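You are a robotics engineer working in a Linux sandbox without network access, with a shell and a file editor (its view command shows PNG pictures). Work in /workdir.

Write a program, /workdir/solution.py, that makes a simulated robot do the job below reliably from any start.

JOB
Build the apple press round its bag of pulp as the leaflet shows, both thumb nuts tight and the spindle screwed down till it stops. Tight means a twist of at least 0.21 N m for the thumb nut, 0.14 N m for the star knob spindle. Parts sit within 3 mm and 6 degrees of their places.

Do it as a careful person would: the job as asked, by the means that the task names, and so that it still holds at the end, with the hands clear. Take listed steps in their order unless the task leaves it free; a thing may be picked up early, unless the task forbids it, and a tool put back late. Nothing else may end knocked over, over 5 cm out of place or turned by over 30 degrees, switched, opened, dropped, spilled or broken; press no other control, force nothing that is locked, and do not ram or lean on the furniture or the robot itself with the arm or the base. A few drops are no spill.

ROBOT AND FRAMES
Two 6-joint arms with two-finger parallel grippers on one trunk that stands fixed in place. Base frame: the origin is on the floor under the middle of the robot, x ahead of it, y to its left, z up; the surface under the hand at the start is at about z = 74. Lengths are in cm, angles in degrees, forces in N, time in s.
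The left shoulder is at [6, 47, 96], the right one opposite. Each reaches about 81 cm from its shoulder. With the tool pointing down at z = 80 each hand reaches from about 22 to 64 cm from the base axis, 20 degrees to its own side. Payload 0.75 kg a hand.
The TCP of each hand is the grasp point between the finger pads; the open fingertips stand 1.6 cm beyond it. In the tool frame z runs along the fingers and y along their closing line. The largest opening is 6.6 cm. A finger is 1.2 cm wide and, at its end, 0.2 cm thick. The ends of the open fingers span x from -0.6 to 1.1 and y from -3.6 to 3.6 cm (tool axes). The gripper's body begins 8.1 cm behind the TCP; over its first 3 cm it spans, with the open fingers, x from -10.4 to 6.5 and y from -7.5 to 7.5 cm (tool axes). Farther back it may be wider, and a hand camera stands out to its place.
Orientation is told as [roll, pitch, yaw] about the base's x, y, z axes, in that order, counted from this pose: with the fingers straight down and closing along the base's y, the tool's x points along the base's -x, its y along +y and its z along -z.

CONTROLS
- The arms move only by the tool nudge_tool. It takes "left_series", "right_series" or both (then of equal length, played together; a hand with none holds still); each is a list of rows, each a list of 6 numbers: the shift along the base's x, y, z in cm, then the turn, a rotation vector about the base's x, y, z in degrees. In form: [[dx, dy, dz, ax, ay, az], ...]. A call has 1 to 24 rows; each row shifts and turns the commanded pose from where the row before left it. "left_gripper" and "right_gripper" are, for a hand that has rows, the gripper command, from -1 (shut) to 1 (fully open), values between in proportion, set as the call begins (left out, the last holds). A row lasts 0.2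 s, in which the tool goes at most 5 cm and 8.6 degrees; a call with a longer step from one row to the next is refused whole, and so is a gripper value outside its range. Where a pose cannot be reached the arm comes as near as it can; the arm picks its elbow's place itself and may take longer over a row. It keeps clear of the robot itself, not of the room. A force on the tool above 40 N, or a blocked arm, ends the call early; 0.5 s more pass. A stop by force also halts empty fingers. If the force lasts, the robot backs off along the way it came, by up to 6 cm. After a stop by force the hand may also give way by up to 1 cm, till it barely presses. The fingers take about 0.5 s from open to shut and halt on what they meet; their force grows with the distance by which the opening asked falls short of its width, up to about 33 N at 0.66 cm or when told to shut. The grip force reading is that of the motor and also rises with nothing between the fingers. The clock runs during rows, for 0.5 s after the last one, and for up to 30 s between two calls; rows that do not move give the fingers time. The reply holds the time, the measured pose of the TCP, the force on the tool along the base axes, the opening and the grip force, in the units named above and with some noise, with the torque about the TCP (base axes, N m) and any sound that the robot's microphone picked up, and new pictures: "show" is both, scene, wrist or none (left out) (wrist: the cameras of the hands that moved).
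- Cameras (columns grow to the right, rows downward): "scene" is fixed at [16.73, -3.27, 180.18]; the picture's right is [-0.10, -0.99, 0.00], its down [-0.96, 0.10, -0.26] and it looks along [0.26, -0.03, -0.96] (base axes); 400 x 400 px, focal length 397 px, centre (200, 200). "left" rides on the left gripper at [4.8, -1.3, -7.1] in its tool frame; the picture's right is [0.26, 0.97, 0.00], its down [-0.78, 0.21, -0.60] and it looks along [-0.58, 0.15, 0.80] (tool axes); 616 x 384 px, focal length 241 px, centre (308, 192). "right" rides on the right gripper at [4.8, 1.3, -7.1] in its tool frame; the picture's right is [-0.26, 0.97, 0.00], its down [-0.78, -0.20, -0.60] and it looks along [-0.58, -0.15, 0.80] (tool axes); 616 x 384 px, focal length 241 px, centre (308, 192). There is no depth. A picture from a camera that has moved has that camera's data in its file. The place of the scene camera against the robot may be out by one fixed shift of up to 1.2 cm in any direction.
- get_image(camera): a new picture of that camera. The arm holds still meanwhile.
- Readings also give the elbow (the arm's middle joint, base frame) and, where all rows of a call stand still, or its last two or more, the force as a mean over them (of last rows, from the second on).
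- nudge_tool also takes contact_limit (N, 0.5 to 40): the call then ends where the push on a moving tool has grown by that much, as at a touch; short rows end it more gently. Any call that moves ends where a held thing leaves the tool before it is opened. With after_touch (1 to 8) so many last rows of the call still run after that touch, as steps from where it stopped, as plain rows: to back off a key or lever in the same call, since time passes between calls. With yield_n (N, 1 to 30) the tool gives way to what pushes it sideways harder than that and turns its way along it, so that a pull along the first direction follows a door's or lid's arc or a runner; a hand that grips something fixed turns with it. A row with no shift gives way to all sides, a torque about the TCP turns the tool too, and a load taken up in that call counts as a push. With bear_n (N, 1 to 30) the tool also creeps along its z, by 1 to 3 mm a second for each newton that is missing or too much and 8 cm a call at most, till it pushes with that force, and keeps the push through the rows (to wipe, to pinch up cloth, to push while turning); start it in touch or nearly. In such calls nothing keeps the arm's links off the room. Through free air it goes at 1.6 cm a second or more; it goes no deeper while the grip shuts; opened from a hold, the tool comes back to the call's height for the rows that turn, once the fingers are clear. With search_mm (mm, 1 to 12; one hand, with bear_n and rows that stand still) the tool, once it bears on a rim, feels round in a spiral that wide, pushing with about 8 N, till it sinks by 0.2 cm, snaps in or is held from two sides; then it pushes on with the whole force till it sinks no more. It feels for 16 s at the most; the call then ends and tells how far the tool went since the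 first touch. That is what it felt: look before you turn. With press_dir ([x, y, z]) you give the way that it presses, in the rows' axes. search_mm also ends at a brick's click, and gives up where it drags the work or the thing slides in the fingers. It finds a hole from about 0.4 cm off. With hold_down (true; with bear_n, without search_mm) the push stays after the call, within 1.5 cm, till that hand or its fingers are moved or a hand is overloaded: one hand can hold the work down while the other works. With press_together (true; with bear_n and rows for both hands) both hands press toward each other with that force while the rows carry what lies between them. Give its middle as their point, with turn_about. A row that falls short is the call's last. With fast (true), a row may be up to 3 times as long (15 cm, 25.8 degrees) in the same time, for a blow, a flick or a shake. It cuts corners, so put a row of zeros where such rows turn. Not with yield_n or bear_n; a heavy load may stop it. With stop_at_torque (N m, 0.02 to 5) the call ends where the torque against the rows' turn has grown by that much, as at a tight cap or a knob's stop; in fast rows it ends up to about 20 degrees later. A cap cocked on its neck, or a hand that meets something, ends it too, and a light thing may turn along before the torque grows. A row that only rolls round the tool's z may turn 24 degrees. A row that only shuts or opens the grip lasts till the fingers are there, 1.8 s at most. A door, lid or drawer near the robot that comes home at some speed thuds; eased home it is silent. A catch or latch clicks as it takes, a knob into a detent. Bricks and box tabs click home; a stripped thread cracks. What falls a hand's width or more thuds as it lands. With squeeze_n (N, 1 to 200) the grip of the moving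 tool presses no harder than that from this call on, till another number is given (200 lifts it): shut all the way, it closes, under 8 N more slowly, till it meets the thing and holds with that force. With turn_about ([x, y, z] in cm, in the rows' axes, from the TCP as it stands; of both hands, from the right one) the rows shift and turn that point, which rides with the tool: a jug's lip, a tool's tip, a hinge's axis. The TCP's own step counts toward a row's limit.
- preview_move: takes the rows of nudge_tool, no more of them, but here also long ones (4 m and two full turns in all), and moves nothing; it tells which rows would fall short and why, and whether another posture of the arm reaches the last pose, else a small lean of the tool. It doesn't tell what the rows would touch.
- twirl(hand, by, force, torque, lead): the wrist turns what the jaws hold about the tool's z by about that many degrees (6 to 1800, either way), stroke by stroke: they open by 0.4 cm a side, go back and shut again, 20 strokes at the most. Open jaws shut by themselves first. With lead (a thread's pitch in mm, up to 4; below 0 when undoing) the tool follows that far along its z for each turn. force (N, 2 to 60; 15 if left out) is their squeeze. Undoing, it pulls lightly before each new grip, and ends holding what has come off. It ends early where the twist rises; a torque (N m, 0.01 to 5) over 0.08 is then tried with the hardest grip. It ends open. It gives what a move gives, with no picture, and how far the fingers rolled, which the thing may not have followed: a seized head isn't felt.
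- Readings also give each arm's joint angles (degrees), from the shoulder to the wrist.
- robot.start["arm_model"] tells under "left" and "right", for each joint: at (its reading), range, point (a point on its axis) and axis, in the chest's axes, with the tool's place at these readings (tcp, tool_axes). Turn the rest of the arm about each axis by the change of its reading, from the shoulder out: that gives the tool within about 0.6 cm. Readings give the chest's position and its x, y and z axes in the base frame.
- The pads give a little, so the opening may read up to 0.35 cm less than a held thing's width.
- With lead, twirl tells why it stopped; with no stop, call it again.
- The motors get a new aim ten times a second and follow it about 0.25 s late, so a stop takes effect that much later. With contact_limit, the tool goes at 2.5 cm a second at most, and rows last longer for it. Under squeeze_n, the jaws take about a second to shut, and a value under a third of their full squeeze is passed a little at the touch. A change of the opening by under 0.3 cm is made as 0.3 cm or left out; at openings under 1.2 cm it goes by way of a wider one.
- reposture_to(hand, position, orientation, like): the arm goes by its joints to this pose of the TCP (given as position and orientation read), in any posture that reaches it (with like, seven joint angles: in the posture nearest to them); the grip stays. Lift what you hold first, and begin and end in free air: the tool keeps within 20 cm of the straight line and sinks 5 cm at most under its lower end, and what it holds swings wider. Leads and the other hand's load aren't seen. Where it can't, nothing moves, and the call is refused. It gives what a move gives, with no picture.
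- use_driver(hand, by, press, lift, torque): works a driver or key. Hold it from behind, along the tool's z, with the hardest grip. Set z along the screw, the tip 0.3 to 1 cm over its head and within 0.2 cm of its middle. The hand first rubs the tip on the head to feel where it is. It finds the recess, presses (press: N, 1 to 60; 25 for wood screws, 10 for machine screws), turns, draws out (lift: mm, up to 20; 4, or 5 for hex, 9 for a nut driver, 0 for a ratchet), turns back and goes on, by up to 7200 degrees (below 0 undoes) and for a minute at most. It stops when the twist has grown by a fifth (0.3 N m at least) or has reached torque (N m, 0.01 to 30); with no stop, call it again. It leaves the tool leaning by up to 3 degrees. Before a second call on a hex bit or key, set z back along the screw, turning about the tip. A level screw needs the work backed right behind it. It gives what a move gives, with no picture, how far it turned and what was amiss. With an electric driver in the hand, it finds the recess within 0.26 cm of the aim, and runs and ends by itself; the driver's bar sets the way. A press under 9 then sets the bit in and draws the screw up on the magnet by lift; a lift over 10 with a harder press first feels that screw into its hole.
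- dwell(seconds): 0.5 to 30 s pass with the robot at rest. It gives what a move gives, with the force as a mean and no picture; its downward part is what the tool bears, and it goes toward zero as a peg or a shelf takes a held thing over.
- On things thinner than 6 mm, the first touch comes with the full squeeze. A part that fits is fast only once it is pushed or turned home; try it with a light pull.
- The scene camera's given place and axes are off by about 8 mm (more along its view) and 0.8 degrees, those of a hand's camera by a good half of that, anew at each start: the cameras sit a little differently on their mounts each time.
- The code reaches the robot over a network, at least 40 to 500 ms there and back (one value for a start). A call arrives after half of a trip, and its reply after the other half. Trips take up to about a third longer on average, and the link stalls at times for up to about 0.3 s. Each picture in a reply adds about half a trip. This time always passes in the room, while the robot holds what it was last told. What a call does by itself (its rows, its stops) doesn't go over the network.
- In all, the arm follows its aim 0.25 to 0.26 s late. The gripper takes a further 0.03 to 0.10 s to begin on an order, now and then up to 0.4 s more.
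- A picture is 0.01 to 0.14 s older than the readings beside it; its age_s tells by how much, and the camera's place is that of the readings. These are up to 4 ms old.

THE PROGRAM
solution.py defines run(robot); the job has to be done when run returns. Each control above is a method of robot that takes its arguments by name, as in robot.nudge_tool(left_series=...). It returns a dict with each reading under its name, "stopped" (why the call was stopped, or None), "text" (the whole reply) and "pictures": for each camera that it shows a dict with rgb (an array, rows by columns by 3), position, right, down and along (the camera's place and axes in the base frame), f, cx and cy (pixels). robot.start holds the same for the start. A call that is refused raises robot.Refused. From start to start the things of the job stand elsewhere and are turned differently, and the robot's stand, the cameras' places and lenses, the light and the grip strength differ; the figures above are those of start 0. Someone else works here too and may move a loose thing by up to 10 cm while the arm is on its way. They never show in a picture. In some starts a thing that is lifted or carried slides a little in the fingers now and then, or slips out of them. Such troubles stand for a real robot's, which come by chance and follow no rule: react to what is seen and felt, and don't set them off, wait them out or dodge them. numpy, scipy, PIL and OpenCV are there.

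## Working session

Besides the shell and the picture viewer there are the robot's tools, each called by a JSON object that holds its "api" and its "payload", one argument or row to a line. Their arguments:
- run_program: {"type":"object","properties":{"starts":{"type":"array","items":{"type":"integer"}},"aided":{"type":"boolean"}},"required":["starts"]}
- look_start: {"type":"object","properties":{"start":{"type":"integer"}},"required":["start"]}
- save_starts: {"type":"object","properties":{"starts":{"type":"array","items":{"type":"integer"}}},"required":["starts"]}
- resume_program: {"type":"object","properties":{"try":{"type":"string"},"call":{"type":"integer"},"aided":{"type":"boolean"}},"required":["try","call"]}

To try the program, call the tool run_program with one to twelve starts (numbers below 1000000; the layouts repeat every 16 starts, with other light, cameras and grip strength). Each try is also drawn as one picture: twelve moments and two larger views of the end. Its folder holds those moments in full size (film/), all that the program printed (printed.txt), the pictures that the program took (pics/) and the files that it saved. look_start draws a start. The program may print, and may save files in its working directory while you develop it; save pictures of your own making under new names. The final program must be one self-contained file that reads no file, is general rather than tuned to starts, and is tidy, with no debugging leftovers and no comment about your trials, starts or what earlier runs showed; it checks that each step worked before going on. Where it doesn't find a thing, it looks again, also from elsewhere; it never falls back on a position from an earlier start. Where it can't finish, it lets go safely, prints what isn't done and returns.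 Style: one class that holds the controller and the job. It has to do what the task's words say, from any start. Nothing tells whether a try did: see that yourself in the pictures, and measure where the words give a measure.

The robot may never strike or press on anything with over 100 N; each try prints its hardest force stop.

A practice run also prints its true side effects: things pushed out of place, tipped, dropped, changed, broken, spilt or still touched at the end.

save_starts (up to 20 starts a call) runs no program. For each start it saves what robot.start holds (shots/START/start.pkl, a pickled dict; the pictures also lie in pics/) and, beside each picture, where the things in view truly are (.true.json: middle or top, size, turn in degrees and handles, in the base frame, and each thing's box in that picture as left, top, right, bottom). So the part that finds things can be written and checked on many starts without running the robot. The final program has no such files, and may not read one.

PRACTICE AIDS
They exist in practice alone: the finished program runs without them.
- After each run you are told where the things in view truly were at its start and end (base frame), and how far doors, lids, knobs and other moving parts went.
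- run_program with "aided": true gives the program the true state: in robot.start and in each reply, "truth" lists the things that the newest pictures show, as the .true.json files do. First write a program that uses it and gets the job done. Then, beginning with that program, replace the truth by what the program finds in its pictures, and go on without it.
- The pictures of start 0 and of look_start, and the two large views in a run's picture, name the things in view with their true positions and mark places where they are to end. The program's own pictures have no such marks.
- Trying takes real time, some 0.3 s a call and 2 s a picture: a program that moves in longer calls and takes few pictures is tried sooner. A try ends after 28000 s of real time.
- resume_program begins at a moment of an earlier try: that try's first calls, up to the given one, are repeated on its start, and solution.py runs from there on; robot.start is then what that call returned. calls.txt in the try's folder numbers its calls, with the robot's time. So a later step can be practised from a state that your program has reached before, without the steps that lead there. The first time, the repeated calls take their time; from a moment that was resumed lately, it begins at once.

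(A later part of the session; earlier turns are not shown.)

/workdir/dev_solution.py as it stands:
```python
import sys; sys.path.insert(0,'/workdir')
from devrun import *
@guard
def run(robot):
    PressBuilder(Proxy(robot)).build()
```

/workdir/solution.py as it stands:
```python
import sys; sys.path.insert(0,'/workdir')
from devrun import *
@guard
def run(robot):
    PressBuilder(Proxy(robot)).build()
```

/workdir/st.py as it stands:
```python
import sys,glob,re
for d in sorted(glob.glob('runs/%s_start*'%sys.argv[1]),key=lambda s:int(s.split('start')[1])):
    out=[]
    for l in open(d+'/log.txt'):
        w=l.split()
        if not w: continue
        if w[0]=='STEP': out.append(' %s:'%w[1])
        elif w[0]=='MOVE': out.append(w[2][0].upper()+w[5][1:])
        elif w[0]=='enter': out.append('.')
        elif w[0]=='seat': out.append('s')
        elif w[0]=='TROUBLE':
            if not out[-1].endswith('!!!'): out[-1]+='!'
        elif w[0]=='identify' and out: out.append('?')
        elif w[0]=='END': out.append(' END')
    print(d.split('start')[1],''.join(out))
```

```bash
cd /workdir; cat src/i_screw.py; sed -n 725,870p runs/056_start104/log.txt | cut -c1-170
```

```text
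    # -- screwing

    def arc(self, part, target):
        """The hand and the hold that give the longest clockwise stroke.

        The arc's `door` is an angle along it at which the hand can come and go.
        """
        turns, things, best = spin(Z, np.arange(270, -270, -6.0)), self.things(part), None
        axis = target.pose[:2, 3]
        ends = shift(*axis, np.array([[part.pose[Z, 3]], [target.thread.seat]]))
        slanted = [hold for hold in part.kind.holds
                   if hold.width > 2 and 15 < np.degrees(np.arcsin(hold.pose[X, Z])) < 62]
        for hand, hold in product(SIDE, slanted):
            tools, opening = ends @ turns @ hold.pose, min(hold.width + WIDE_SPARE, OPEN)
            joints = self.joints_for(hand, tools)
            good = ((slack(joints) > 3) & (joints[..., 2] > 42)).all(0)
            if good.any():
                good[good] = self.clearance(hand, joints[1, good], things, opening, cap=0.5) > 0.15
            good[1:] &= abs(np.diff(joints[0], axis=0)).max(1) < 25
            roomy, first = (slack(self.joints_for(hand, tools @ shift(z=-BACK_OFF))) > 0).all(0), 0
            for last in range(len(turns)):
                first = max(first, last - 21) if good[last] else last + 1
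                length, doors = 6 * (last - first), 6 * np.flatnonzero(roomy[first:last + 1])
                worth = length - 20 * hold.price
                if len(doors) and (best is None or worth > best.worth):
                    best = Rec(hand=hand, axis=axis, first=turns[first] @ hold.pose, length=length,
                               door=doors[len(doors) // 2], width=hold.width, opening=opening,
                               worth=worth)
        if best is None or best.length < 30:
            raise RuntimeError(f"neither hand can turn the {part.kind.name}")
        return best

    def on_arc(self, arc, part, angles):
        """Tool poses at these angles along the arc, at the part's present height."""
        return shift(*arc.axis, part.pose[Z, 3]) @ spin(Z, -np.asarray(angles)) @ arc.first

    def swing(self, arc, part, start, end, step=6.0, twist=None):
        """Turns the tool along the arc. Tells whether the twist limit ended that."""
        count = int(abs(end - start) / step + 0.99) or 2
        tools = self.on_arc(arc, part, np.linspace(start, end, count + 1))
        return self.follow(arc.hand, self.joints_for(arc.hand, tools), twist)

    def stroke(self, arc, part, thread, start, squeeze, gentle):
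        """Grips a part and turns it on. Returns the angle reached and whether it got stiff."""
        hand, arm, tool = arc.hand, self.arms[arc.hand], self.on_arc(arc, part, start)
        end, step, twist = (start + 36, 1.5, thread.twist) if gentle else (arc.length, 6.0, 0.15)
        self.sync(hand)
        self.steer(hand, tool, within=0.12)
        self.set_opening(hand, 0, squeeze_n=squeeze)
        gripped = arm.width > 0.75 * arc.width
        w0 = arm.width  #dbg
        stiff = gripped and self.swing(arc, part, start, min(end, arc.length), step, twist)
        turned = -six_of(self.tool(hand) @ inv(tool))[3 + Z]
        log("stroke", "%.0f+%.0f" % (start, turned), "w %.2f %.2f" % (w0, arm.width), (self.tool(hand) - self.on_arc(arc, part, start + turned))[:3, 3], gentle, stiff)  #dbg
        self.set_opening(hand, arc.opening, squeeze_n=FULL_SQUEEZE)
        if not gripped:
            raise RuntimeError(f"the fingers have missed the {part.kind.name}")
        sunk = min(thread.pitch * turned / 360, max(part.pose[Z, 3] - thread.seat, 0))
        part.pose = shift(z=-sunk) @ part.pose
        return start + turned, stiff

    def screw(self, part, target):
        """Screws a part down that stands on its thread, stroke by stroke, till it is tight.

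        While it runs free, a light grip keeps the press from being shaken. Once it gets stiff, the
        strokes are slow and begin on its flats, so that the grip itself adds no twist. It is tight
        when two of those in a row end at the full twist.
        """
        thread, arc, stops, seated = target.thread, self.arc(part, target), 0, 0
        hand, angle, door = arc.hand, arc.door, self.on_arc(arc, part, arc.door)
        log("ARC", hand, arc.length, arc.door, angle_between(arc.first[:3, 2], -EYE[2, :3]))  #dbg
        self.travel(OTHER[hand], REST)
        self.set_opening(hand, arc.opening)
        self.go_to(hand, door @ shift(z=-BACK_OFF))
        self.steer(hand, door @ shift(z=-2.5), within=0.12)
        self.glide(hand, door)
        for count in range(120):
            if count % 3 == 0:
                self.check_part(part, [hand], (0.03, 0.03, 0.2, 0.5, 0.5, 0.1), (0, 0, 0.6))
                log("Z", count, part.pose[:3, 3], part.sure)  #dbg
                if not sits(part, target):
                    raise RuntimeError(f"the {part.kind.name} isn't on its thread")
            on_flats = (angle - 3) % thread.flats
            start = on_flats if stops and on_flats < arc.length - 15 else 0
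            self.swing(arc, part, angle, start)
            seated += part.pose[Z, 3] < thread.seat + 0.05
            squeeze = thread.squeeze if stops or seated > 4 else LIGHT_SQUEEZE
            angle, stiff = self.stroke(arc, part, thread, start, squeeze, gentle=stops > 0)
            stops = stops + 1 if stiff else 0
            if stops > 2:
                break
        self.sync(hand)
        self.swing(arc, part, angle, arc.door)
        self.glide(hand, self.on_arc(arc, part, arc.door) @ shift(z=-BACK_OFF))
        if stops <= 2:
            raise LookupError(f"the {part.kind.name} doesn't get tight")
        self.watch(hand, part)
        self.check_part(part, [OTHER[hand], hand], (0.1, 0.1, 0.2, 0.5, 0.5, 0.1), (0, 0, 1.5))
        log("TIGHT", part.pose[:3, 3], part.sure)  #dbg
        truth(self, OTHER[hand], part)  #dbg
        if not part.sure:
            self.seek(part)
        if part.pose[Z, 3] > thread.seat + 0.4:
            raise RuntimeError(f"the {part.kind.name} isn't down")
  fix left 0.74 115 [-0.    0.01 -0.02  0.06  0.06 -0.04] 
grip [-0.11 -0.07  0.25 -0.76 -8.22  0.28] 0.72 134
  [s105 call 923]
enter [0. 0. 0.] [0. 0. 0.] [-0.07  0.08 -1.47] [ 2.8 -2.1  3. ]
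  push [0.04 0.05 0.18] [ 2.6 -2.6  8. ]
   NOW hoop [-0.1  0.  11.5] 0 -7.0 call 930
  fix right 0.66 141 [ 0.   -0.01  0.01  0.02  0.    0.  ] 
  fix left 0.75 135 [-0.03  0.01  0.    0.03  0.03 -0.01] 
grip [ 0.01  0.04  0.01  0.05 -0.4  -0.07] 0.69 129
  [s106 call 931]
seat [ 0.01  0.02 -0.03] (0, 0, 0) [ 2.6 -2.6  8. ]
  fix right 0.66 141 [ 0.01 -0.01  0.02  0.02  0.    0.01] 
  fix left 0.78 157 [-0.06 -0.01  0.02  0.04  0.06 -0.01] 
part [ 0.05  0.04 -0.04  0.45 -1.59  0.  ] 0.72 155
  [s107 call 935]
ARC left 126 66 42.00000000012728
  fix left 0.76 107 [-0.01  0.01 -0.02  0.   -0.01 -0.02] 
part [-0.01 -0.02  0.04 -0.4   0.38 -0.  ] 0.66 84
  [s108 call 945]
Z 0 [ 0.04  9.82 17.63] True
stroke 0+126 w 2.79 2.75 [-0.06  0.05  0.09] False False
stroke 0+126 w 2.86 2.75 [-0.01  0.14 -0.04] False False
stroke 0+126 w 2.88 2.77 [-0.07 -0.05  0.05] False False
   NOW hoop [-0.1  0.1 11.5] 0 -7.0 call 964
  fix left 0.73 107 [-0.03  0.01  0.01 -0.02  0.03  0.  ] 
part [ 0.01 -0.    0.    0.06  0.14  0.  ] 0.69 85
  [s109 call 964]
Z 3 [ 0.05  9.82 17.5 ] True
stroke 0+126 w 2.90 2.75 [-0.    0.18 -0.07] False False
stroke 0+126 w 2.86 2.75 [-0.05  0.08  0.08] False False
stroke 0+126 w 2.86 2.75 [-0.04  0.09  0.22] False False
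  fix left 0.75 114 [-0.03  0.    0.01 -0.03  0.05  0.  ] 
part [-0.    0.   -0.01  0.06  0.18  0.  ] 0.7 83
  [s110 call 982]
Z 6 [ 0.05  9.82 17.36] True
stroke 0+126 w 2.90 2.75 [-0.03  0.14 -0.03] False False
stroke 0+126 w 2.86 2.82 [-0.03  0.06  0.05] False False
stroke 0+126 w 2.92 2.82 [-0.01  0.14 -0.1 ] False False
   NOW plate [-0.1  0.1 11.2] 0 -71.0 call 1003
  fix left 0.76 106 [-0.05 -0.    0.   -0.01  0.02 -0.  ] 
part [ 0.   -0.01 -0.02  0.14  0.2   0.  ] 0.72 86
  [s111 call 1003]
Z 9 [ 0.05  9.81 17.21] True
stroke 0+126 w 2.92 2.88 [-0.05  0.02  0.03] False False
stroke 0+126 w 2.95 2.94 [-0.1  -0.07 -0.03] False False
stroke 0+126 w 2.95 2.75 [-0.04  0.02  0.15] False False
  fix left 0.77 114 [-0.04 -0.01 -0.01 -0.02  0.03 -0.  ] 
part [ 0.    0.    0.01 -0.08  0.   -0.  ] 0.68 83
  [s112 call 1026]
Z 12 [ 0.06  9.81 17.09] True
stroke 0+126 w 2.86 2.75 [-0.06  0.03  0.12] False False
stroke 0+126 w 2.88 2.75 [-0.02  0.12  0.12] False False
stroke 0+126 w 2.86 2.75 [-0.03  0.15  0.  ] False False
  fix left 0.78 108 [-0.04 -0.02  0.   -0.01  0.05 -0.01] 
part [-0.01 -0.   -0.01 -0.02  0.18  0.  ] 0.7 86
  [s113 call 1045]
Z 15 [ 0.05  9.81 16.95] True
stroke 0+126 w 2.88 2.77 [-0.02  0.1   0.05] False False
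stroke 0+126 w 2.90 2.95 [-0.    0.22 -0.03] False False
stroke 0+126 w 2.92 2.94 [-0.05  0.05 -0.03] False False
  fix left 0.72 114 [-0.04  0.   -0.02 -0.02  0.01  0.  ] 
part [-0.01 -0.    0.02 -0.13  0.07 -0.  ] 0.7 83
  [s114 call 1065]
Z 18 [ 0.04  9.81 16.89] True
stroke 0+126 w 2.94 2.95 [-0.01  0.11 -0.  ] False False
stroke 0+126 w 2.94 2.95 [0.   0.19 0.05] False False
  ! 1083 nudge_tool stopped in row 5 (left hand): the torque grew by the amount asked; the comm {}
stroke 0+23 w 2.90 2.70 [-0.1  -0.02  0.05] False True
  fix left 0.77 110 [ 0.02 -0.    0.01  0.01  0.04 -0.  ] 
part [ 0.01  0.   -0.   -0.08  0.3   0.  ] 0.7 76
  [s115 call 1085]
Z 21 [ 0.05  9.81 16.87] True
  ! 1091 nudge_tool stopped in row 5 (left hand): the torque grew by the amount asked; the comm {}
stroke 20+5 w 2.71 2.70 [-0.11  0.02 -0.09] True True
  ! 1098 nudge_tool stopped in row 3 (left hand): the torque grew by the amount asked; the comm {}
stroke 22+3 w 2.71 2.70 [-0.06  0.01 -0.06] True True
watch 2.938599434502496 341 [  3.12  16.94 -12.01] -0.07377930238790731
   NOW bag [-0.1 -0.1  7.5] 0 -25.0 call 1105
  fix right 0.69 193 [ 0.03 -0.01  0.   -0.01 -0.03  0.02] 
  fix left 0.77 120 [-0.01  0.01 -0.01  0.03 -0.01 -0.02] 
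part [-0.01  0.01 -0.02 -0.16 -0.11 -0.  ] 0.7 151
  [s116 call 1106]
TIGHT [ 0.03  9.82 16.85] True
CHECKPOINT step16 1107 cpu 125 clock 1928.5
STEP 17 nut
MOVE nut right w2.90 h2.22 t6 cost 1.0 drop 0.00 [-15.1   8.6   0.9]->[ 0.  -9.8 17.6]
  fix right 0.76 124 [-0.01 -0.01  0.01  0.03  0.02 -0.02] 
part [-0.01 -0.01  0.02 -0.34 -1.32 -0.04] 0.71 75
  [s117 call 1113]
shut 2.71 2.9 [0.05 0.04 0.11]
lift [0.08 0.14 0.18] 2.7 [ 0.2  0.  -4.8]
watch 3.390186158012172 171 [  1.03 -20.27  -5.4 ] 0.04253530861977559
  fix left 0.68 29 [ 0.03  0.    0.   -0.    0.   -0.  ] 
  fix right 0.72 68 [ 0.04  0.02 -0.01 -0.03 -0.02 -0.01] 
grip [-0.01 -0.04  0.04 -1.51  0.47  0.19] 0.72 112
  [s118 call 1129]
enter [0. 0. 0.] [0. 0. 0.] [-0.01  0.03 -0.21] [1.7 0.3 1.8]
  fix left 0.71 25 [ 0.01  0.    0.01 -0.   -0.01 -0.01] 
  fix right 0.69 73 [ 0.03  0.01 -0.01 -0.03 -0.05 -0.  ] 
grip [-0.    0.01  0.02 -1.69  2.05  0.34] 0.73 106
  [s119 call 1135]
seat [-0.07 -0.05  0.04] (0, 0, 0) [1.5 1.7 2.3]
  fix left 0.77 25 [ 0.01  0.    0.   -0.    0.    0.01] 
  fix right 0.74 89 [ 0.03  0.02 -0.   -0.02 -0.04  0.01] 
part [ 0.03 -0.03 -0.01  0.57 -1.79  0.  ] 0.76 159
  [s120 call 1139]
ARC right 126 66 18.00000000035271
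  fix right 0.66 195 [-0.02  0.01 -0.02  0.02  0.04 -0.01] 
part [-0.01  0.02  0.05 -0.2   0.04 -0.  ] 0.72 72
  [s121 call 1150]
Z 0 [ 0.02 -9.81 17.67] True
stroke 0+126 w 2.75 2.75 [ 0.13  0.11 -0.14] False False
stroke 0+126 w 2.86 2.75 [-0.02 -0.04 -0.05] False False
stroke 0+126 w 2.90 2.75 [ 0.07  0.09 -0.07] False False
   NOW bag [-0.1 -0.2  7.5] 0 -25.0 call 1170
  fix right 0.72 78 [ 0.03 -0.01 -0.03 -0.05 -0.05  0.01] 
part [ 0.01  0.02 -0.06 -0.2   0.26 -0.  ] 0.66 72
  [s122 call 1170]
Z 3 [ 0.02 -9.8  17.48] True
stroke 0+126 w 2.88 2.85 [0.01 0.02 0.21] False False
stroke 0+126 w 2.94 2.94 [0.02 0.03 0.04] False False
stroke 0+126 w 2.95 2.75 [0.12 0.15 0.26] False False
  fix right 0.66 81 [ 0.03 -0.01 -0.07 -0.03 -0.04 -0.02] 
part [ 0.    0.01 -0.   -0.26  0.21 -0.  ] 0.7 72
  [s123 call 1193]
Z 6 [ 0.02 -9.79 17.35] True
stroke 0+126 w 2.86 2.75 [0.08 0.1  0.01] False False
stroke 0+126 w 2.86 2.83 [-0.07 -0.04  0.02] False False
stroke 0+126 w 2.92 2.92 [0.01 0.03 0.02] False False
   NOW hoop [-0.1  0.  11.5] 0 -7.0 call 1219
   NOW bag [-0.2 -0.2  7.5] 0 -25.0 call 1219
  fix right 0.7 78 [ 0.02 -0.03 -0.06 -0.02 -0.05 -0.01] 
part [ 0.    0.   -0.03  0.13  0.18  0.  ] 0.72 72
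  [s124 call 1219]
Z 9 [ 0.03 -9.79 17.19] True
stroke 0+126 w 2.95 2.95 [-0.01  0.01  0.06] False False
stroke 0+126 w 2.86 2.75 [ 0.1   0.1  -0.03] False False
stroke 0+126 w 2.88 2.76 [-0.11 -0.09 -0.1 ] False False
   NOW hoop [-0.2  0.  11.5] 0 -7.0 call 1240
   NOW plate [-0.2  0.  11.2] 0 -71.0 call 1240
  fix right 0.65 80 [ 0.06 -0.02 -0.07 -0.03 -0.05 -0.03] 
part [-0.    0.01 -0.02 -0.11  0.09 -0.  ] 0.67 72
  [s125 call 1240]
Z 12 [ 0.02 -9.78 17.04] True
stroke 0+126 w 2.90 2.86 [-0.09 -0.09  0.11] False False
stroke 0+126 w 2.94 2.94 [ 0.04  0.06 -0.01] False False
```

```bash
cd /workdir; export OMP_NUM_THREADS=1 OPENBLAS_NUM_THREADS=1; ./build.sh; cp dev_solution.py solution.py
```

```text
undefined set() unused set()
unknown attrs set() 2023 lines
```

{"api": "run_program", "payload": {
  "starts": [111,112,113,114,115,116,117,118,119,120],
  "aided": true
}}

```text
start 111: the program ran to its end; ended at 3128 s after 1537 calls; force stops 0; side effects: none; picture: runs/057_start111/film.png
truly, at the start (base frame, cm): stave middle [56.5, 26.0, 79.1], turned -90.0 degrees; stave middle [56.5, 20.2, 79.1], turned -90.0 degrees; stave middle [56.5, 14.4, 79.1], turned -90.0 degrees; stave middle [56.5, 8.6, 79.1], turned -90.0 degrees; stave middle [48.0, 26.0, 79.1], turned -90.0 degrees; stave middle [48.0, 20.2, 79.1], turned -90.0 degrees; stave middle [48.0, 14.4, 79.1], turned -90.0 degrees; stave middle [48.0, 8.6, 79.1], turned -90.0 degrees; stave middle [39.5, 26.0, 79.1], turned -90.0 degrees; stave middle [39.5, 20.2, 79.1], turned -90.0 degrees; steel hoop middle [32.6, -34.0, 75.8], turned 118.0 degrees; apple pulp bag middle [41.7, -52.5, 78.0], turned -157.0 degrees; pressing plate middle [50.5, -27.0, 76.8],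 turned -90.0 degrees; cross beam middle [58.5, -34.0, 76.9], turned -90.0 degrees; black sleeve middle [53.4, 14.0, 76.7], turned -106.0 degrees; black sleeve middle [35.3, -18.4, 76.7], turned 85.0 degrees
truly, at the end (base frame, cm): stave middle [51.1, -12.3, 81.7], turned -144.0 degrees; stave middle [51.1, -3.7, 81.7], turned -36.0 degrees; stave middle [48.0, -13.3, 81.7], turned 180.0 degrees; stave middle [47.9, -2.7, 81.7], turned 0.0 degrees; stave middle [44.9, -12.2, 81.7], turned -36.0 degrees; stave middle [44.8, -3.7, 81.7], turned -143.0 degrees; stave middle [42.9, -9.6, 81.7], turned -72.0 degrees; stave middle [42.9, -6.3, 81.7], turned 71.0 degrees; steel hoop middle [48.0, -7.9, 85.5], turned 179.0 degrees; apple pulp bag middle [48.0, -7.9, 81.5], turned -57.0 degrees; pressing plate middle [48.0, -8.0, 85.2], turned -69.0 degrees; cross beam middle [48.0, -7.9, 90.1], turned -90.0 degrees; black sleeve middle [47.9, 1.9, 87.5], turned -137.0 degrees; black sleeve middle [47.9, -17.8, 87.5], turned 74.0 degrees; thumb nut middle [48.0, -17.8, 91.7], turned -23.0 degrees; thumb nut middle [48.0, 1.8, 91.7], turned -177.0 degrees
Trouble: the nut isn't where it was.
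The press is built, the nuts are tight and the spindle is screwed down.

start 112: the program ran to its end; ended at 2937 s after 2014 calls; force stops 0; side effects: none; picture: runs/057_start112/film.png
truly, at the start (base frame, cm): stave middle [56.5, 26.0, 79.1], turned -90.0 degrees; stave middle [56.5, 20.2, 79.1], turned -90.0 degrees; stave middle [56.5, 14.4, 79.1], turned -90.0 degrees; stave middle [56.5, 8.6, 79.1], turned -90.0 degrees; stave middle [48.0, 26.0, 79.1], turned -90.0 degrees; stave middle [48.0, 20.2, 79.1], turned -90.0 degrees; stave middle [48.0, 14.4, 79.1], turned -90.0 degrees; stave middle [48.0, 8.6, 79.1], turned -90.0 degrees; stave middle [39.5, 26.0, 79.1], turned -90.0 degrees; stave middle [39.5, 20.2, 79.1], turned -90.0 degrees; steel hoop middle [32.5, -29.8, 75.8], turned 13.0 degrees; apple pulp bag middle [41.0, -44.1, 78.9], turned -95.0 degrees; pressing plate middle [50.5, -27.0, 76.8], turned -90.0 degrees; cross beam middle [58.5, -34.0, 76.9], turned -90.0 degrees; black sleeve middle [31.5, 12.4, 76.7], turned 36.0 degrees; black sleeve middle [27.7, -2.2, 74.8], turned -91.0 degrees
truly, at the end (base frame, cm): stave middle [53.0, -9.6, 81.7], turned -108.0 degrees; stave middle [53.0, -6.3, 81.7], turned -71.0 degrees; stave middle [51.1, -12.3, 81.7], turned -145.0 degrees; stave middle [51.1, -3.7, 81.7], turned -36.0 degrees; stave middle [48.0, -13.3, 81.7], turned -180.0 degrees; stave middle [48.0, -2.7, 81.7], turned -1.0 degrees; stave middle [44.9, -12.3, 81.7], turned -36.0 degrees; stave middle [44.9, -3.7, 81.7], turned -144.0 degrees; stave middle [43.0, -9.6, 81.7], turned -72.0 degrees; stave middle [43.0, -6.3, 81.7], turned 72.0 degrees; steel hoop middle [48.2, -8.0, 85.5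], turned -6.0 degrees; apple pulp bag middle [48.0, -7.8, 81.5], turned -61.0 degrees; pressing plate middle [48.0, -7.9, 85.2], turned -70.0 degrees; cross beam middle [48.1, -7.9, 90.1], turned -90.0 degrees; thumb nut middle [48.0, 1.8, 91.7], turned -108.0 degrees; thumb nut middle [48.0, -17.8, 91.7], turned 8.0 degrees
Trouble: the stave has slid in the fingers.
The press is built, the nuts are tight and the spindle is screwed down.

start 113: the program ran to its end; ended at 2767 s after 1377 calls; force stops 0; side effects: none; picture: runs/057_start113/film.png
truly, at the start (base frame, cm): stave middle [56.5, 36.0, 79.1], turned -90.0 degrees; stave middle [56.5, 30.2, 79.1], turned -90.0 degrees; stave middle [56.5, 24.4, 79.1], turned -90.0 degrees; stave middle [56.5, 18.6, 79.1], turned -90.0 degrees; stave middle [48.0, 36.0, 79.1], turned -90.0 degrees; stave middle [48.0, 30.2, 79.1], turned -90.0 degrees; stave middle [48.0, 24.4, 79.1], turned -90.0 degrees; stave middle [48.0, 18.6, 79.1], turned -90.0 degrees; stave middle [39.5, 36.0, 79.1], turned -90.0 degrees; stave middle [39.5, 30.2, 79.1], turned -90.0 degrees; steel hoop middle [38.5, -19.5, 75.8], turned -90.0 degrees; apple pulp bag middle [36.6, -33.9, 78.9], turned -48.0 degrees; pressing plate middle [50.5, -17.0, 76.8], turned -90.0 degrees; cross beam middle [58.5, -24.0, 76.9], turned -90.0 degrees; black sleeve middle [34.3, 20.4, 76.7], turned -57.0 degrees; black sleeve middle [52.4, 18.6, 76.7], turned 25.0 degrees
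truly, at the end (base frame, cm): stave middle [47.9, -3.3, 81.7], turned -1.0 degrees; stave middle [48.0, 7.4, 81.7], turned 1.0 degrees; stave middle [44.8, -2.2, 81.7], turned -36.0 degrees; stave middle [44.7, 6.4, 81.7], turned 36.0 degrees; stave middle [42.9, 0.4, 81.7], turned -71.0 degrees; stave middle [42.9, 3.7, 81.7], turned -108.0 degrees; steel hoop middle [47.9, 2.1, 85.5], turned -164.0 degrees; apple pulp bag middle [48.0, 2.0, 81.5], turned -169.0 degrees; pressing plate middle [48.0, 2.1, 85.2], turned -100.0 degrees; cross beam middle [47.9, 2.1, 90.1], turned -90.0 degrees; black sleeve middle [47.9, -7.7, 87.5], turned 65.0 degrees; thumb nut middle [47.9, 11.9, 91.7], turned -160.0 degrees; thumb nut middle [47.9, -7.7, 91.7], turned -162.0 degrees; star knob spindle middle [47.9, 2.1, 90.9], turned -160.0 degrees
The press is built, the nuts are tight and the spindle is screwed down.

start 114: the program ran to its end; ended at 2601 s after 1560 calls; force stops 0; side effects: none; picture: runs/057_start114/film.png
truly, at the start (base frame, cm): stave middle [61.5, 26.0, 79.1], turned -90.0 degrees; stave middle [61.5, 20.2, 79.1], turned -90.0 degrees; stave middle [61.5, 14.4, 79.1], turned -90.0 degrees; stave middle [61.5, 8.6, 79.1], turned -90.0 degrees; stave middle [53.0, 26.0, 79.1], turned -90.0 degrees; stave middle [53.0, 20.2, 79.1], turned -90.0 degrees; stave middle [53.0, 14.4, 79.1], turned -90.0 degrees; stave middle [53.0, 8.6, 79.1], turned -90.0 degrees; stave middle [44.5, 26.0, 79.1], turned -90.0 degrees; stave middle [44.5, 20.2, 79.1], turned -90.0 degrees; steel hoop middle [43.5, -29.5, 75.8], turned -90.0 degrees; apple pulp bag middle [43.5, -41.8, 78.9], turned -90.0 degrees; pressing plate middle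 [55.5, -27.0, 76.8], turned -90.0 degrees; cross beam middle [63.5, -34.0, 76.9], turned -90.0 degrees; black sleeve middle [66.5, 24.0, 76.7], turned -162.0 degrees; black sleeve middle [48.7, 11.6, 76.7], turned -64.0 degrees
truly, at the end (base frame, cm): stave middle [58.0, -9.7, 81.7], turned -108.0 degrees; stave middle [53.0, -13.3, 81.7], turned 179.0 degrees; stave middle [52.9, -2.8, 81.7], turned 0.0 degrees; stave middle [49.9, -12.3, 81.7], turned -36.0 degrees; stave middle [49.9, -3.7, 81.7], turned -144.0 degrees; stave middle [47.9, -9.6, 81.7], turned -72.0 degrees; stave middle [47.9, -6.3, 81.7], turned -108.0 degrees; steel hoop middle [52.9, -8.1, 85.5], turned -1.0 degrees; apple pulp bag middle [53.0, -8.0, 81.5], turned -139.0 degrees; pressing plate middle [52.9, -8.0, 85.2], turned -80.0 degrees; cross beam middle [53.0, -8.1, 90.1], turned -90.0 degrees; black sleeve middle [52.9, 1.8, 87.5], turned -163.0 degrees; thumb nut middle [53.0, 1.8, 91.7], turned -143.0 degrees; thumb nut middle [52.9, -17.8, 91.7], turned -53.0 degrees; star knob spindle middle [53.0, -8.1, 90.9], turned 120.0 degrees
The press is built, the nuts are tight and the spindle is screwed down.

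start 115: the program ran to its end; ended at 2651 s after 1466 calls; force stops 0; side effects: none; picture: runs/057_start115/film.png
truly, at the start (base frame, cm): stave middle [56.5, 26.0, 79.1], turned -90.0 degrees; stave middle [56.5, 20.2, 79.1], turned -90.0 degrees; stave middle [56.5, 14.4, 79.1], turned -90.0 degrees; stave middle [56.5, 8.6, 79.1], turned -90.0 degrees; stave middle [48.0, 26.0, 79.1], turned -90.0 degrees; stave middle [48.0, 20.2, 79.1], turned -90.0 degrees; stave middle [48.0, 14.4, 79.1], turned -90.0 degrees; stave middle [48.0, 8.6, 79.1], turned -90.0 degrees; stave middle [39.5, 26.0, 79.1], turned -90.0 degrees; stave middle [39.5, 20.2, 79.1], turned -90.0 degrees; steel hoop middle [38.5, -29.5, 75.8], turned -90.0 degrees; apple pulp bag middle [36.9, -51.9, 78.0], turned 19.0 degrees; pressing plate middle [50.5, -27.0, 76.8], turned -90.0 degrees; cross beam middle [58.5, -34.0, 76.9], turned -90.0 degrees; black sleeve middle [33.3, -0.2, 76.7], turned -68.0 degrees; black sleeve middle [61.5, 4.3, 76.7], turned -130.0 degrees
truly, at the end (base frame, cm): stave middle [53.0, -9.6, 81.7], turned -107.0 degrees; stave middle [53.0, -6.4, 81.7], turned -72.0 degrees; stave middle [51.0, -12.3, 81.7], turned -144.0 degrees; stave middle [51.1, -3.7, 81.7], turned -36.0 degrees; stave middle [48.0, -13.3, 81.7], turned 180.0 degrees; stave middle [48.0, -2.7, 81.7], turned -1.0 degrees; stave middle [44.9, -12.3, 81.7], turned -36.0 degrees; stave middle [44.8, -3.7, 81.7], turned -144.0 degrees; stave middle [42.9, -9.6, 81.7], turned -72.0 degrees; stave middle [42.9, -6.3, 81.7], turned 72.0 degrees; steel hoop middle [48.0, -8.0, 85.5], turned 33.0 degrees; apple pulp bag middle [47.9, -7.9, 81.5], turned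 109.0 degrees; pressing plate middle [48.0, -7.9, 85.2], turned -70.0 degrees; cross beam middle [48.0, -7.9, 90.1], turned -90.0 degrees; black sleeve middle [47.9, -17.7, 87.5], turned -107.0 degrees; black sleeve middle [48.1, 1.8, 87.5], turned -110.0 degrees
Trouble: the stave has slid in the fingers.
The press is built, the nuts are tight and the spindle is screwed down.

start 116: the program ran to its end; ended at 2550 s after 1577 calls; force stops 0; side effects: none; picture: runs/057_start116/film.png
truly, at the start (base frame, cm): stave middle [61.5, 31.0, 79.1], turned -90.0 degrees; stave middle [61.5, 25.2, 79.1], turned -90.0 degrees; stave middle [61.5, 19.4, 79.1], turned -90.0 degrees; stave middle [61.5, 13.6, 79.1], turned -90.0 degrees; stave middle [53.0, 31.0, 79.1], turned -90.0 degrees; stave middle [53.0, 25.2, 79.1], turned -90.0 degrees; stave middle [53.0, 19.4, 79.1], turned -90.0 degrees; stave middle [53.0, 13.6, 79.1], turned -90.0 degrees; stave middle [44.5, 31.0, 79.1], turned -90.0 degrees; stave middle [44.5, 25.2, 79.1], turned -90.0 degrees; steel hoop middle [38.7, -25.7, 75.8], turned -170.0 degrees; apple pulp bag middle [41.8, -39.4, 78.9], turned 6.0 degrees; pressing plate middle [55.5, -22.0, 76.8], turned -90.0 degrees; cross beam middle [63.5, -29.0, 76.9], turned -90.0 degrees; black sleeve middle [32.7, 4.8, 74.8], turned 89.0 degrees; black sleeve middle [36.3, 32.9, 76.7], turned -111.0 degrees
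truly, at the end (base frame, cm): stave middle [58.0, -4.6, 81.7], turned -108.0 degrees; stave middle [56.1, -7.3, 81.7], turned -145.0 degrees; stave middle [49.8, -7.3, 81.7], turned -37.0 degrees; stave middle [47.8, -4.6, 81.7], turned -72.0 degrees; stave middle [47.8, -1.4, 81.7], turned 72.0 degrees; steel hoop middle [52.8, -3.0, 85.5], turned 90.0 degrees; apple pulp bag middle [52.9, -3.0, 81.5], turned -62.0 degrees; pressing plate middle [52.9, -3.1, 85.2], turned -140.0 degrees; cross beam middle [52.9, -3.0, 90.1], turned -90.0 degrees; thumb nut middle [52.9, 6.8, 91.7], turned 27.0 degrees; thumb nut middle [52.9, -12.8, 91.7], turned 139.0 degrees; star knob spindle middle [52.9, -3.0, 90.9], turned 160.0 degrees
The press is built, the nuts are tight and the spindle is screwed down.

start 117: the program ran to its end; ended at 2528 s after 1532 calls; force stops 0; side effects: none; picture: runs/057_start117/film.png
truly, at the start (base frame, cm): stave middle [61.5, 26.0, 79.1], turned -90.0 degrees; stave middle [61.5, 20.2, 79.1], turned -90.0 degrees; stave middle [61.5, 14.4, 79.1], turned -90.0 degrees; stave middle [61.5, 8.6, 79.1], turned -90.0 degrees; stave middle [53.0, 26.0, 79.1], turned -90.0 degrees; stave middle [53.0, 20.2, 79.1], turned -90.0 degrees; stave middle [53.0, 14.4, 79.1], turned -90.0 degrees; stave middle [53.0, 8.6, 79.1], turned -90.0 degrees; stave middle [44.5, 26.0, 79.1], turned -90.0 degrees; stave middle [44.5, 20.2, 79.1], turned -90.0 degrees; steel hoop middle [41.9, -34.0, 75.8], turned -177.0 degrees; apple pulp bag middle [42.7, -52.1, 78.0], turned -40.0 degrees; pressing plate middle [55.5, -27.0, 76.8], turned -90.0 degrees; cross beam middle [63.5, -34.0, 76.9], turned -90.0 degrees; black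 sleeve middle [39.9, 5.1, 76.7], turned 156.0 degrees; black sleeve middle [69.8, 20.5, 74.8], turned 91.0 degrees
truly, at the end (base frame, cm): stave middle [57.9, -9.7, 81.7], turned -108.0 degrees; stave middle [57.9, -6.4, 81.7], turned -72.0 degrees; stave middle [52.9, -13.3, 81.7], turned 179.0 degrees; stave middle [49.9, -12.3, 81.7], turned -36.0 degrees; stave middle [47.8, -9.6, 81.7], turned -72.0 degrees; stave middle [47.8, -6.4, 81.7], turned -108.0 degrees; steel hoop middle [52.9, -7.9, 85.5], turned 118.0 degrees; pressing plate middle [52.9, -8.0, 85.2], turned -130.0 degrees; cross beam middle [52.9, -7.9, 90.1], turned -90.0 degrees; thumb nut middle [52.9, 1.8, 91.7], turned 44.0 degrees; thumb nut middle [52.9, -17.8, 91.7], turned 158.0 degrees; star knob spindle middle [52.9, -7.9, 90.9], turned 132.0 degrees
The press is built, the nuts are tight and the spindle is screwed down.

start 118: the program ran to its end; ended at 2215 s after 1326 calls; force stops 0; side effects: none; picture: runs/057_start118/film.png
truly, at the start (base frame, cm): stave middle [56.5, 36.0, 79.1], turned -90.0 degrees; stave middle [56.5, 30.2, 79.1], turned -90.0 degrees; stave middle [56.5, 24.4, 79.1], turned -90.0 degrees; stave middle [56.5, 18.6, 79.1], turned -90.0 degrees; stave middle [48.0, 36.0, 79.1], turned -90.0 degrees; stave middle [48.0, 30.2, 79.1], turned -90.0 degrees; stave middle [48.0, 24.4, 79.1], turned -90.0 degrees; stave middle [48.0, 18.6, 79.1], turned -90.0 degrees; stave middle [39.5, 36.0, 79.1], turned -90.0 degrees; stave middle [39.5, 30.2, 79.1], turned -90.0 degrees; steel hoop middle [38.5, -19.5, 75.8], turned -90.0 degrees; apple pulp bag middle [40.9, -36.0, 78.9], turned 93.0 degrees; pressing plate middle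 [50.5, -17.0, 76.8], turned -90.0 degrees; cross beam middle [58.5, -24.0, 76.9], turned -90.0 degrees; black sleeve middle [31.6, 43.5, 74.8], turned 180.0 degrees; black sleeve middle [40.6, 24.6, 76.7], turned -166.0 degrees
truly, at the end (base frame, cm): stave middle [51.0, -2.2, 81.7], turned -145.0 degrees; stave middle [47.9, -3.3, 81.7], turned -2.0 degrees; stave middle [44.8, -2.2, 81.7], turned -36.0 degrees; stave middle [44.8, 6.3, 81.7], turned 36.0 degrees; stave middle [42.9, 0.4, 81.7], turned -72.0 degrees; stave middle [42.9, 3.7, 81.7], turned -110.0 degrees; steel hoop middle [48.0, 1.9, 85.5], turned -175.0 degrees; apple pulp bag middle [47.8, 2.0, 81.5], turned 175.0 degrees; pressing plate middle [47.9, 2.0, 85.2], turned -100.0 degrees; cross beam middle [47.9, 2.1, 90.1], turned -90.0 degrees; black sleeve middle [47.8, -7.8, 87.5], turned -90.0 degrees; thumb nut middle [47.9, 11.8, 91.7], turned 131.0 degrees; thumb nut middle [47.9, -7.8, 91.7], turned -56.0 degrees; star knob spindle middle [47.9, 2.1, 90.9], turned 68.0 degrees
The press is built, the nuts are tight and the spindle is screwed down.

start 119: the program ran to its end; ended at 2690 s after 1504 calls; force stops 0; side effects: none; picture: runs/057_start119/film.png
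truly, at the start (base frame, cm): stave middle [56.5, 26.0, 79.1], turned -90.0 degrees; stave middle [56.5, 20.2, 79.1], turned -90.0 degrees; stave middle [56.5, 14.4, 79.1], turned -90.0 degrees; stave middle [56.5, 8.6, 79.1], turned -90.0 degrees; stave middle [48.0, 26.0, 79.1], turned -90.0 degrees; stave middle [48.0, 20.2, 79.1], turned -90.0 degrees; stave middle [48.0, 14.4, 79.1], turned -90.0 degrees; stave middle [48.0, 8.6, 79.1], turned -90.0 degrees; stave middle [39.5, 26.0, 79.1], turned -90.0 degrees; stave middle [39.5, 20.2, 79.1], turned -90.0 degrees; steel hoop middle [38.5, -29.5, 75.8], turned -90.0 degrees; apple pulp bag middle [37.6, -44.3, 78.9], turned -105.0 degrees; pressing plate middle [50.5, -27.0, 76.8], turned -90.0 degrees; cross beam middle [58.5, -34.0, 76.9], turned -90.0 degrees; black sleeve middle [34.0, -4.1, 76.7], turned 98.0 degrees; black sleeve middle [29.0, -17.9, 75.8], turned -171.0 degrees
truly, at the end (base frame, cm): stave middle [53.0, -9.7, 81.7], turned -108.0 degrees; stave middle [52.9, -6.4, 81.7], turned -72.0 degrees; stave middle [51.1, -12.3, 81.7], turned -144.0 degrees; stave middle [47.9, -13.3, 81.7], turned 180.0 degrees; stave middle [48.0, -2.7, 81.7], turned 1.0 degrees; stave middle [44.8, -12.3, 81.7], turned -36.0 degrees; stave middle [44.9, -3.7, 81.7], turned -144.0 degrees; stave middle [42.9, -9.6, 81.7], turned -72.0 degrees; stave middle [43.0, -6.4, 81.7], turned 72.0 degrees; steel hoop middle [48.0, -8.1, 85.5], turned 34.0 degrees; apple pulp bag middle [48.0, -7.9, 81.5], turned -105.0 degrees; pressing plate middle [48.1, -8.0, 85.2], turned -70.0 degrees; cross beam middle [48.0, -8.0, 90.1], turned -90.0 degrees; black sleeve middle [48.0, 1.9, 87.5], turned 130.0 degrees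; black sleeve middle [47.9, -17.8, 87.5], turned 163.0 degrees; thumb nut middle [48.0, 1.8, 91.7], turned 8.0 degrees
Trouble: the fingers have missed the hoop.
Trouble: the sleeve has slid in the fingers.
The press is built, the nuts are tight and the spindle is screwed down.

start 120: the program ran to its end; ended at 2412 s after 1460 calls; force stops 0; side effects: none; picture: runs/057_start120/film.png
truly, at the start (base frame, cm): stave middle [56.5, 26.0, 79.1], turned -90.0 degrees; stave middle [56.5, 20.2, 79.1], turned -90.0 degrees; stave middle [56.5, 14.4, 79.1], turned -90.0 degrees; stave middle [56.5, 8.6, 79.1], turned -90.0 degrees; stave middle [48.0, 26.0, 79.1], turned -90.0 degrees; stave middle [48.0, 20.2, 79.1], turned -90.0 degrees; stave middle [48.0, 14.4, 79.1], turned -90.0 degrees; stave middle [48.0, 8.6, 79.1], turned -90.0 degrees; stave middle [39.5, 26.0, 79.1], turned -90.0 degrees; stave middle [39.5, 20.2, 79.1], turned -90.0 degrees; steel hoop middle [38.5, -29.5, 75.8], turned -90.0 degrees; apple pulp bag middle [34.3, -52.9, 78.0], turned -56.0 degrees; pressing plate middle [50.5, -27.0, 76.8], turned -90.0 degrees; cross beam middle [58.5, -34.0, 76.9], turned -90.0 degrees; black sleeve middle [64.9, 21.9, 74.8], turned 90.0 degrees; black sleeve middle [31.4, 10.8, 76.7], turned 19.0 degrees
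truly, at the end (base frame, cm): stave middle [52.9, -9.7, 81.7], turned -108.0 degrees; stave middle [53.0, -6.4, 81.7], turned -72.0 degrees; stave middle [51.0, -12.4, 81.7], turned -144.0 degrees; stave middle [51.1, -3.8, 81.7], turned -36.0 degrees; stave middle [47.9, -13.3, 81.7], turned 179.0 degrees; stave middle [47.9, -2.7, 81.7], turned 0.0 degrees; stave middle [44.8, -12.3, 81.7], turned -38.0 degrees; stave middle [44.9, -3.7, 81.7], turned -144.0 degrees; stave middle [42.9, -9.6, 81.7], turned -72.0 degrees; stave middle [42.9, -6.3, 81.7], turned 71.0 degrees; steel hoop middle [47.9, -8.0, 85.5], turned -30.0 degrees; apple pulp bag middle [48.0, -7.9, 81.5], turned -25.0 degrees; pressing plate middle [47.9, -7.9, 85.2], turned -70.0 degrees; cross beam middle [47.9, -8.0, 90.1], turned -90.0 degrees; thumb nut middle [48.0, 1.8, 91.7], turned 160.0 degrees; thumb nut middle [47.9, -17.8, 91.7], turned -105.0 degrees
Trouble: there is no free way for the right arm.
The press is built, the nuts are tight and the spindle is screwed down.
```

```bash
cd /workdir; python st.py 057; for s in 111 119 120; do echo == $s; grep -n -B12 -A6 "TROUBLE" runs/057_start$s/log.txt | grep -v "fix \|\[s[0-9]" | cut -c1-190 | head -60; done
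```

```text
111  0:L36.sR30.s 1:L36.sR24.s 2:L36.sR6.s 3:L30.sR24.s 4:L24.sR12.s 5:L48.s 6:L48.s 7:L36.s 8:L30.s 9:L36.s 10:R0.ss 11:R18.ssss 12:R12.ss 13:L24.s 14:R6.s 15:R24.ss 16:L48.s 17:L12!?L6.sR6.s 18:R48.s END
112  0:L36.sR24..s 1:L36..ssR24..s 2:L36.sR6...!R18..sR6...s 3:L30.sR30..s 4:L24.sR12..s 5:L48..s 6:L48.s 7:L36.s 8:L30.s 9:L36.s 10:R0.ssssR12.ssssR6.ssssR12.ssss 11:R12.ssssR18.ssssR18.ssssR18.ssss.sss 12:R12.ssssR12.ssssR12.ssss 13:L24.s 14:R60.s 15:R18...s 16:L30.s 17:L12.sR0.s 18:R48..s END
113  0:L30.s 1:L18.s 2:L30.s 3:L12.s 4:L48.s 5:L12.s 6:L24.s 7:L12.s 8:L12.ss 9:L12.s 10:R24.sss 11:R36.sssssL24.ssssL24.sss 12:R30.ss 13:L6.s 14:L42.ss 15:R42.s 16:L6.s 17:L42.s 18:R48.ss END
114  0:L42..sR48.s 1:L42.sR36..s 2:L36.sR12....s 3:L36.sR30..s 4:L36.sR36.s 5:L60.s 6:L60..s 7:L36.s 8:L48.sR18.s 9:L48.....s 10:R12.sss 11:R24.ss 12:R24.sss 13:?L36.s 14:L18.sR18.s 15:R36.s 16:L36.ss 17:R42.s 18:R42.s END
115  0:L36.sR24.s 1:L36.sR24.s 2:L36.sR6.s 3:L30!L31.sR24.s 4:L30.sR12.s 5:L48.s 6:L54...s 7:L36.s 8:L30.s 9:L36....s 10:R0.ss 11:R12.ss 12:R12.ss 13:L42.ss 14:R12.s 15:R18.ss 16:L30.s 17:R12.s 18:R54.s END
116  0:L30.sL60.s 1:L30.sR42.s 2:L48.s 3:L30.sR42....s 4:L24.sR36.s 5:L42.s 6:L48.s 7:L36.s 8:L30..s 9:L30.s 10:R24.ss 11:R30.ssssR30.sss 12:R30.ss 13:??L30.ss 14:R66.s 15:R36.ss 16:L30.s 17:L6.sR18.s 18:R48.s END
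117  0:L42.sR48.s 1:L42.sR30.s 2:L36.sR12.s 3:L42..sR30.s 4:L36.sR30.s 5:L60..s 6:L60.ss 7:L36.s 8:L48.sR12.s 9:L48.s 10:R6.ss 11:R24.ssssR24.ssss 12:R24.ss 13:L42..ss 14:R18.s 15:R30.ss 16:L36.s 17:R42.s 18:?R48.s END
118  0:L30.s 1:L18....s 2:L30.s 3:L12.s 4:L48..s 5:L12.s 6:L24.s 7:L12.s 8:L18.s 9:L12.s 10:R24.ss 11:R30.ss 12:R30.ss 13:?L54.s 14:L42.ss.s 15:R36.ss 16:L12.s 17:L42.s 18:R72..ss END
119  0:L36.sR30.s 1:L36.sR24.s 2:L36.ssR6.s 3:L30.sR24.s 4:L30.sR12.s 5:L48.s 6:L54.s 7:L36.s 8:L30.ss 9:L36.s 10:R0!?R0.sssss.ss 11:R18.sss 12:R12.ss 13:L30!L30.s 14:R0.s 15:R18..ss 16:L30.s 17:R24.s 18:R48.s END
120  0:L36.sR24.s 1:L36.ssR24.s 2:L36.sR6.s 3:L30.sR24.s 4:L24.sR12.s 5:L48.s 6:L48.s 7:L36.s 8:L30.s 9:L36.ss 10:R0.ss 11:R12.ssR18!R17.ss 12:R12.ss 13:L54.s 14:R24.s 15:R18.ss 16:L24.s 17:R6.s 18:R48.ss END
== 111
780-TIGHT [ 0.02  9.8  16.86] True
781-CHECKPOINT step16 1102 cpu 116 clock 2155.5
782-STEP 17 nut
783-MOVE nut left w2.90 h2.13 t12 cost 5.5 drop 0.00 [-15.   39.4   0.2]->[-14.    5.    0.8]
785-part [-0.12  0.39  0.01  0.33  0.29 -0.09] 0.63 64
787-watch 3.205513288649477 302 [  1.67  22.62 -10.52] 0.07921538728545918
790-part [-0.01 -0.   -0.04  0.96 -0.02  0.01] 0.47 138
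792:TROUBLE the nut isn't where it was [4.0, 3.78]
795-identify nut True True w 1.01 s 0.81 c 0.63 149 2 [-15.    40.1    0.96] [-0.08  0.13  0.99]
797-MOVE nut left w2.90 h2.22 t6 cost 4.9 drop 0.00 [-14.9  40.    0.2]->[-14.    5.    0.8]
== 119
487-review 0.77 123 [-0.06 -0.04 -0.05]
488-review 0.83 284 [ 0.01  0.06 -0.04]
489-review 0.80 127 [-0.09 -0.04 -0.04]
490-review 0.85 186 [ 0.02 -0.01 -0.01]
491-review 0.80 143 [ 0.02  0.   -0.04]
492-review 0.81 162 [-0.07 -0.01 -0.04]
493-MOVE hoop right w1.82 h2.15 t0 cost 1.2 drop 0.00 [ -9.5 -21.5   0.9]->[ 0.   0.  10.6]
495-part [ 0.01  0.01 -0.01 -0.09 -0.59 -0.  ] 0.75 121
497-   TRUE hoop free 1 [ -9.5 -21.5   1.8] minus est [ 0.01 -0.01  0.05] 0 yaw -90.0 10.0
498-shut 0.0 1.82 [-0.05 -0.03 -0.02]
499:TROUBLE the fingers have missed the hoop [2.99, 2.86]
502-identify hoop True True w 1.12 s 0.86 c 0.53 362 2 [-10.53 -24.53   1.74] [-0. -0.  1.]
504-   TRUE hoop free 2 [-10.6 -24.5   1.8] minus est [-0.07  0.03  0.06] 0 yaw -90.0 180.0
505-MOVE hoop right w1.82 h2.15 t0 cost 1.3 drop 0.00 [-10.5 -24.5   0.9]->[ 0.   0.  10.6]
--
670-part [-0.01 -0.05 -0.01 -0.85 -0.48 -0.  ] 0.8 71
672-   TRUE sleeve free 1 [-14.    3.9   2.7] minus est [0.03 0.   0.05] 0 yaw 98.0 100.1
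673-shut 1.58 1.76 [-0.   -0.01  0.  ]
674-lift [-0.02 -0.03  0.07] 1.58 [ 1.7 -2.1 -4.6]
675-watch 2.8494405322262133 391 [-1.49 18.99 -8.84] -0.2483789532623807
678-grip [ 0.42 -0.    0.96  0.2   0.23 -0.14] 0.79 112
680-   TRUE sleeve held 2 [-0.1  9.8 20.1] minus est [-0.03 -0.03 -0.01] 1 yaw 130.0 130.2
681:TROUBLE the sleeve has slid in the fingers [1.58, 4.54]
682-MOVE sleeve left w1.68 h4.42 t30 cost 0.3 drop 0.00 [ 0.   9.8 11.7]->[ 0.   9.8 11.7]
683-watch 2.0488992818803 0 [-1.59 19.23 -8.76] -0.22318829058096445
686-grip [ 0.01 -0.   -0.05 -0.05 -0.39  0.01] 0.8 113
== 120
557-part [-0.13 -0.13 -0.06  0.03 -0.06 -0.  ] 0.69 100
559-   TRUE bag free 2 [-0.2 -0.1  7.5] minus est [-0.07  0.04  0.04] 0 yaw -25.0 50.0
560-MOVE bag right w2.35 h8.18 t18 cost 0.7 drop 0.00 [-0.1 -0.1  3.4]->[0.  0.  3.5]
562-part [ 0.01  0.06  0.    0.35 -0.18  0.  ] 0.64 58
564-   TRUE bag free 1 [-0.2 -0.1  7.5] minus est [-0.07 -0.    0.04] 0 yaw -25.0 60.0
565-shut 2.27 2.35 [-0.21 -0.2  -0.3 ]
566-lift [-0.01  0.07  0.3 ] 2.27 [ 0.1  0.1 -7. ]
567:TROUBLE there is no free way for the right arm [3.0, 2.27]
568-Traceback (most recent call last):
569-  File "/workdir/press.py", line 1812, in install
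570-    self.deliver(plan)
571-    ~~~~~~~~~~~~^^^^^^
572-  File "/workdir/press.py", line 1752, in deliver
573-    self.go_to(hand, self.carrying(plan, target.rise))
```

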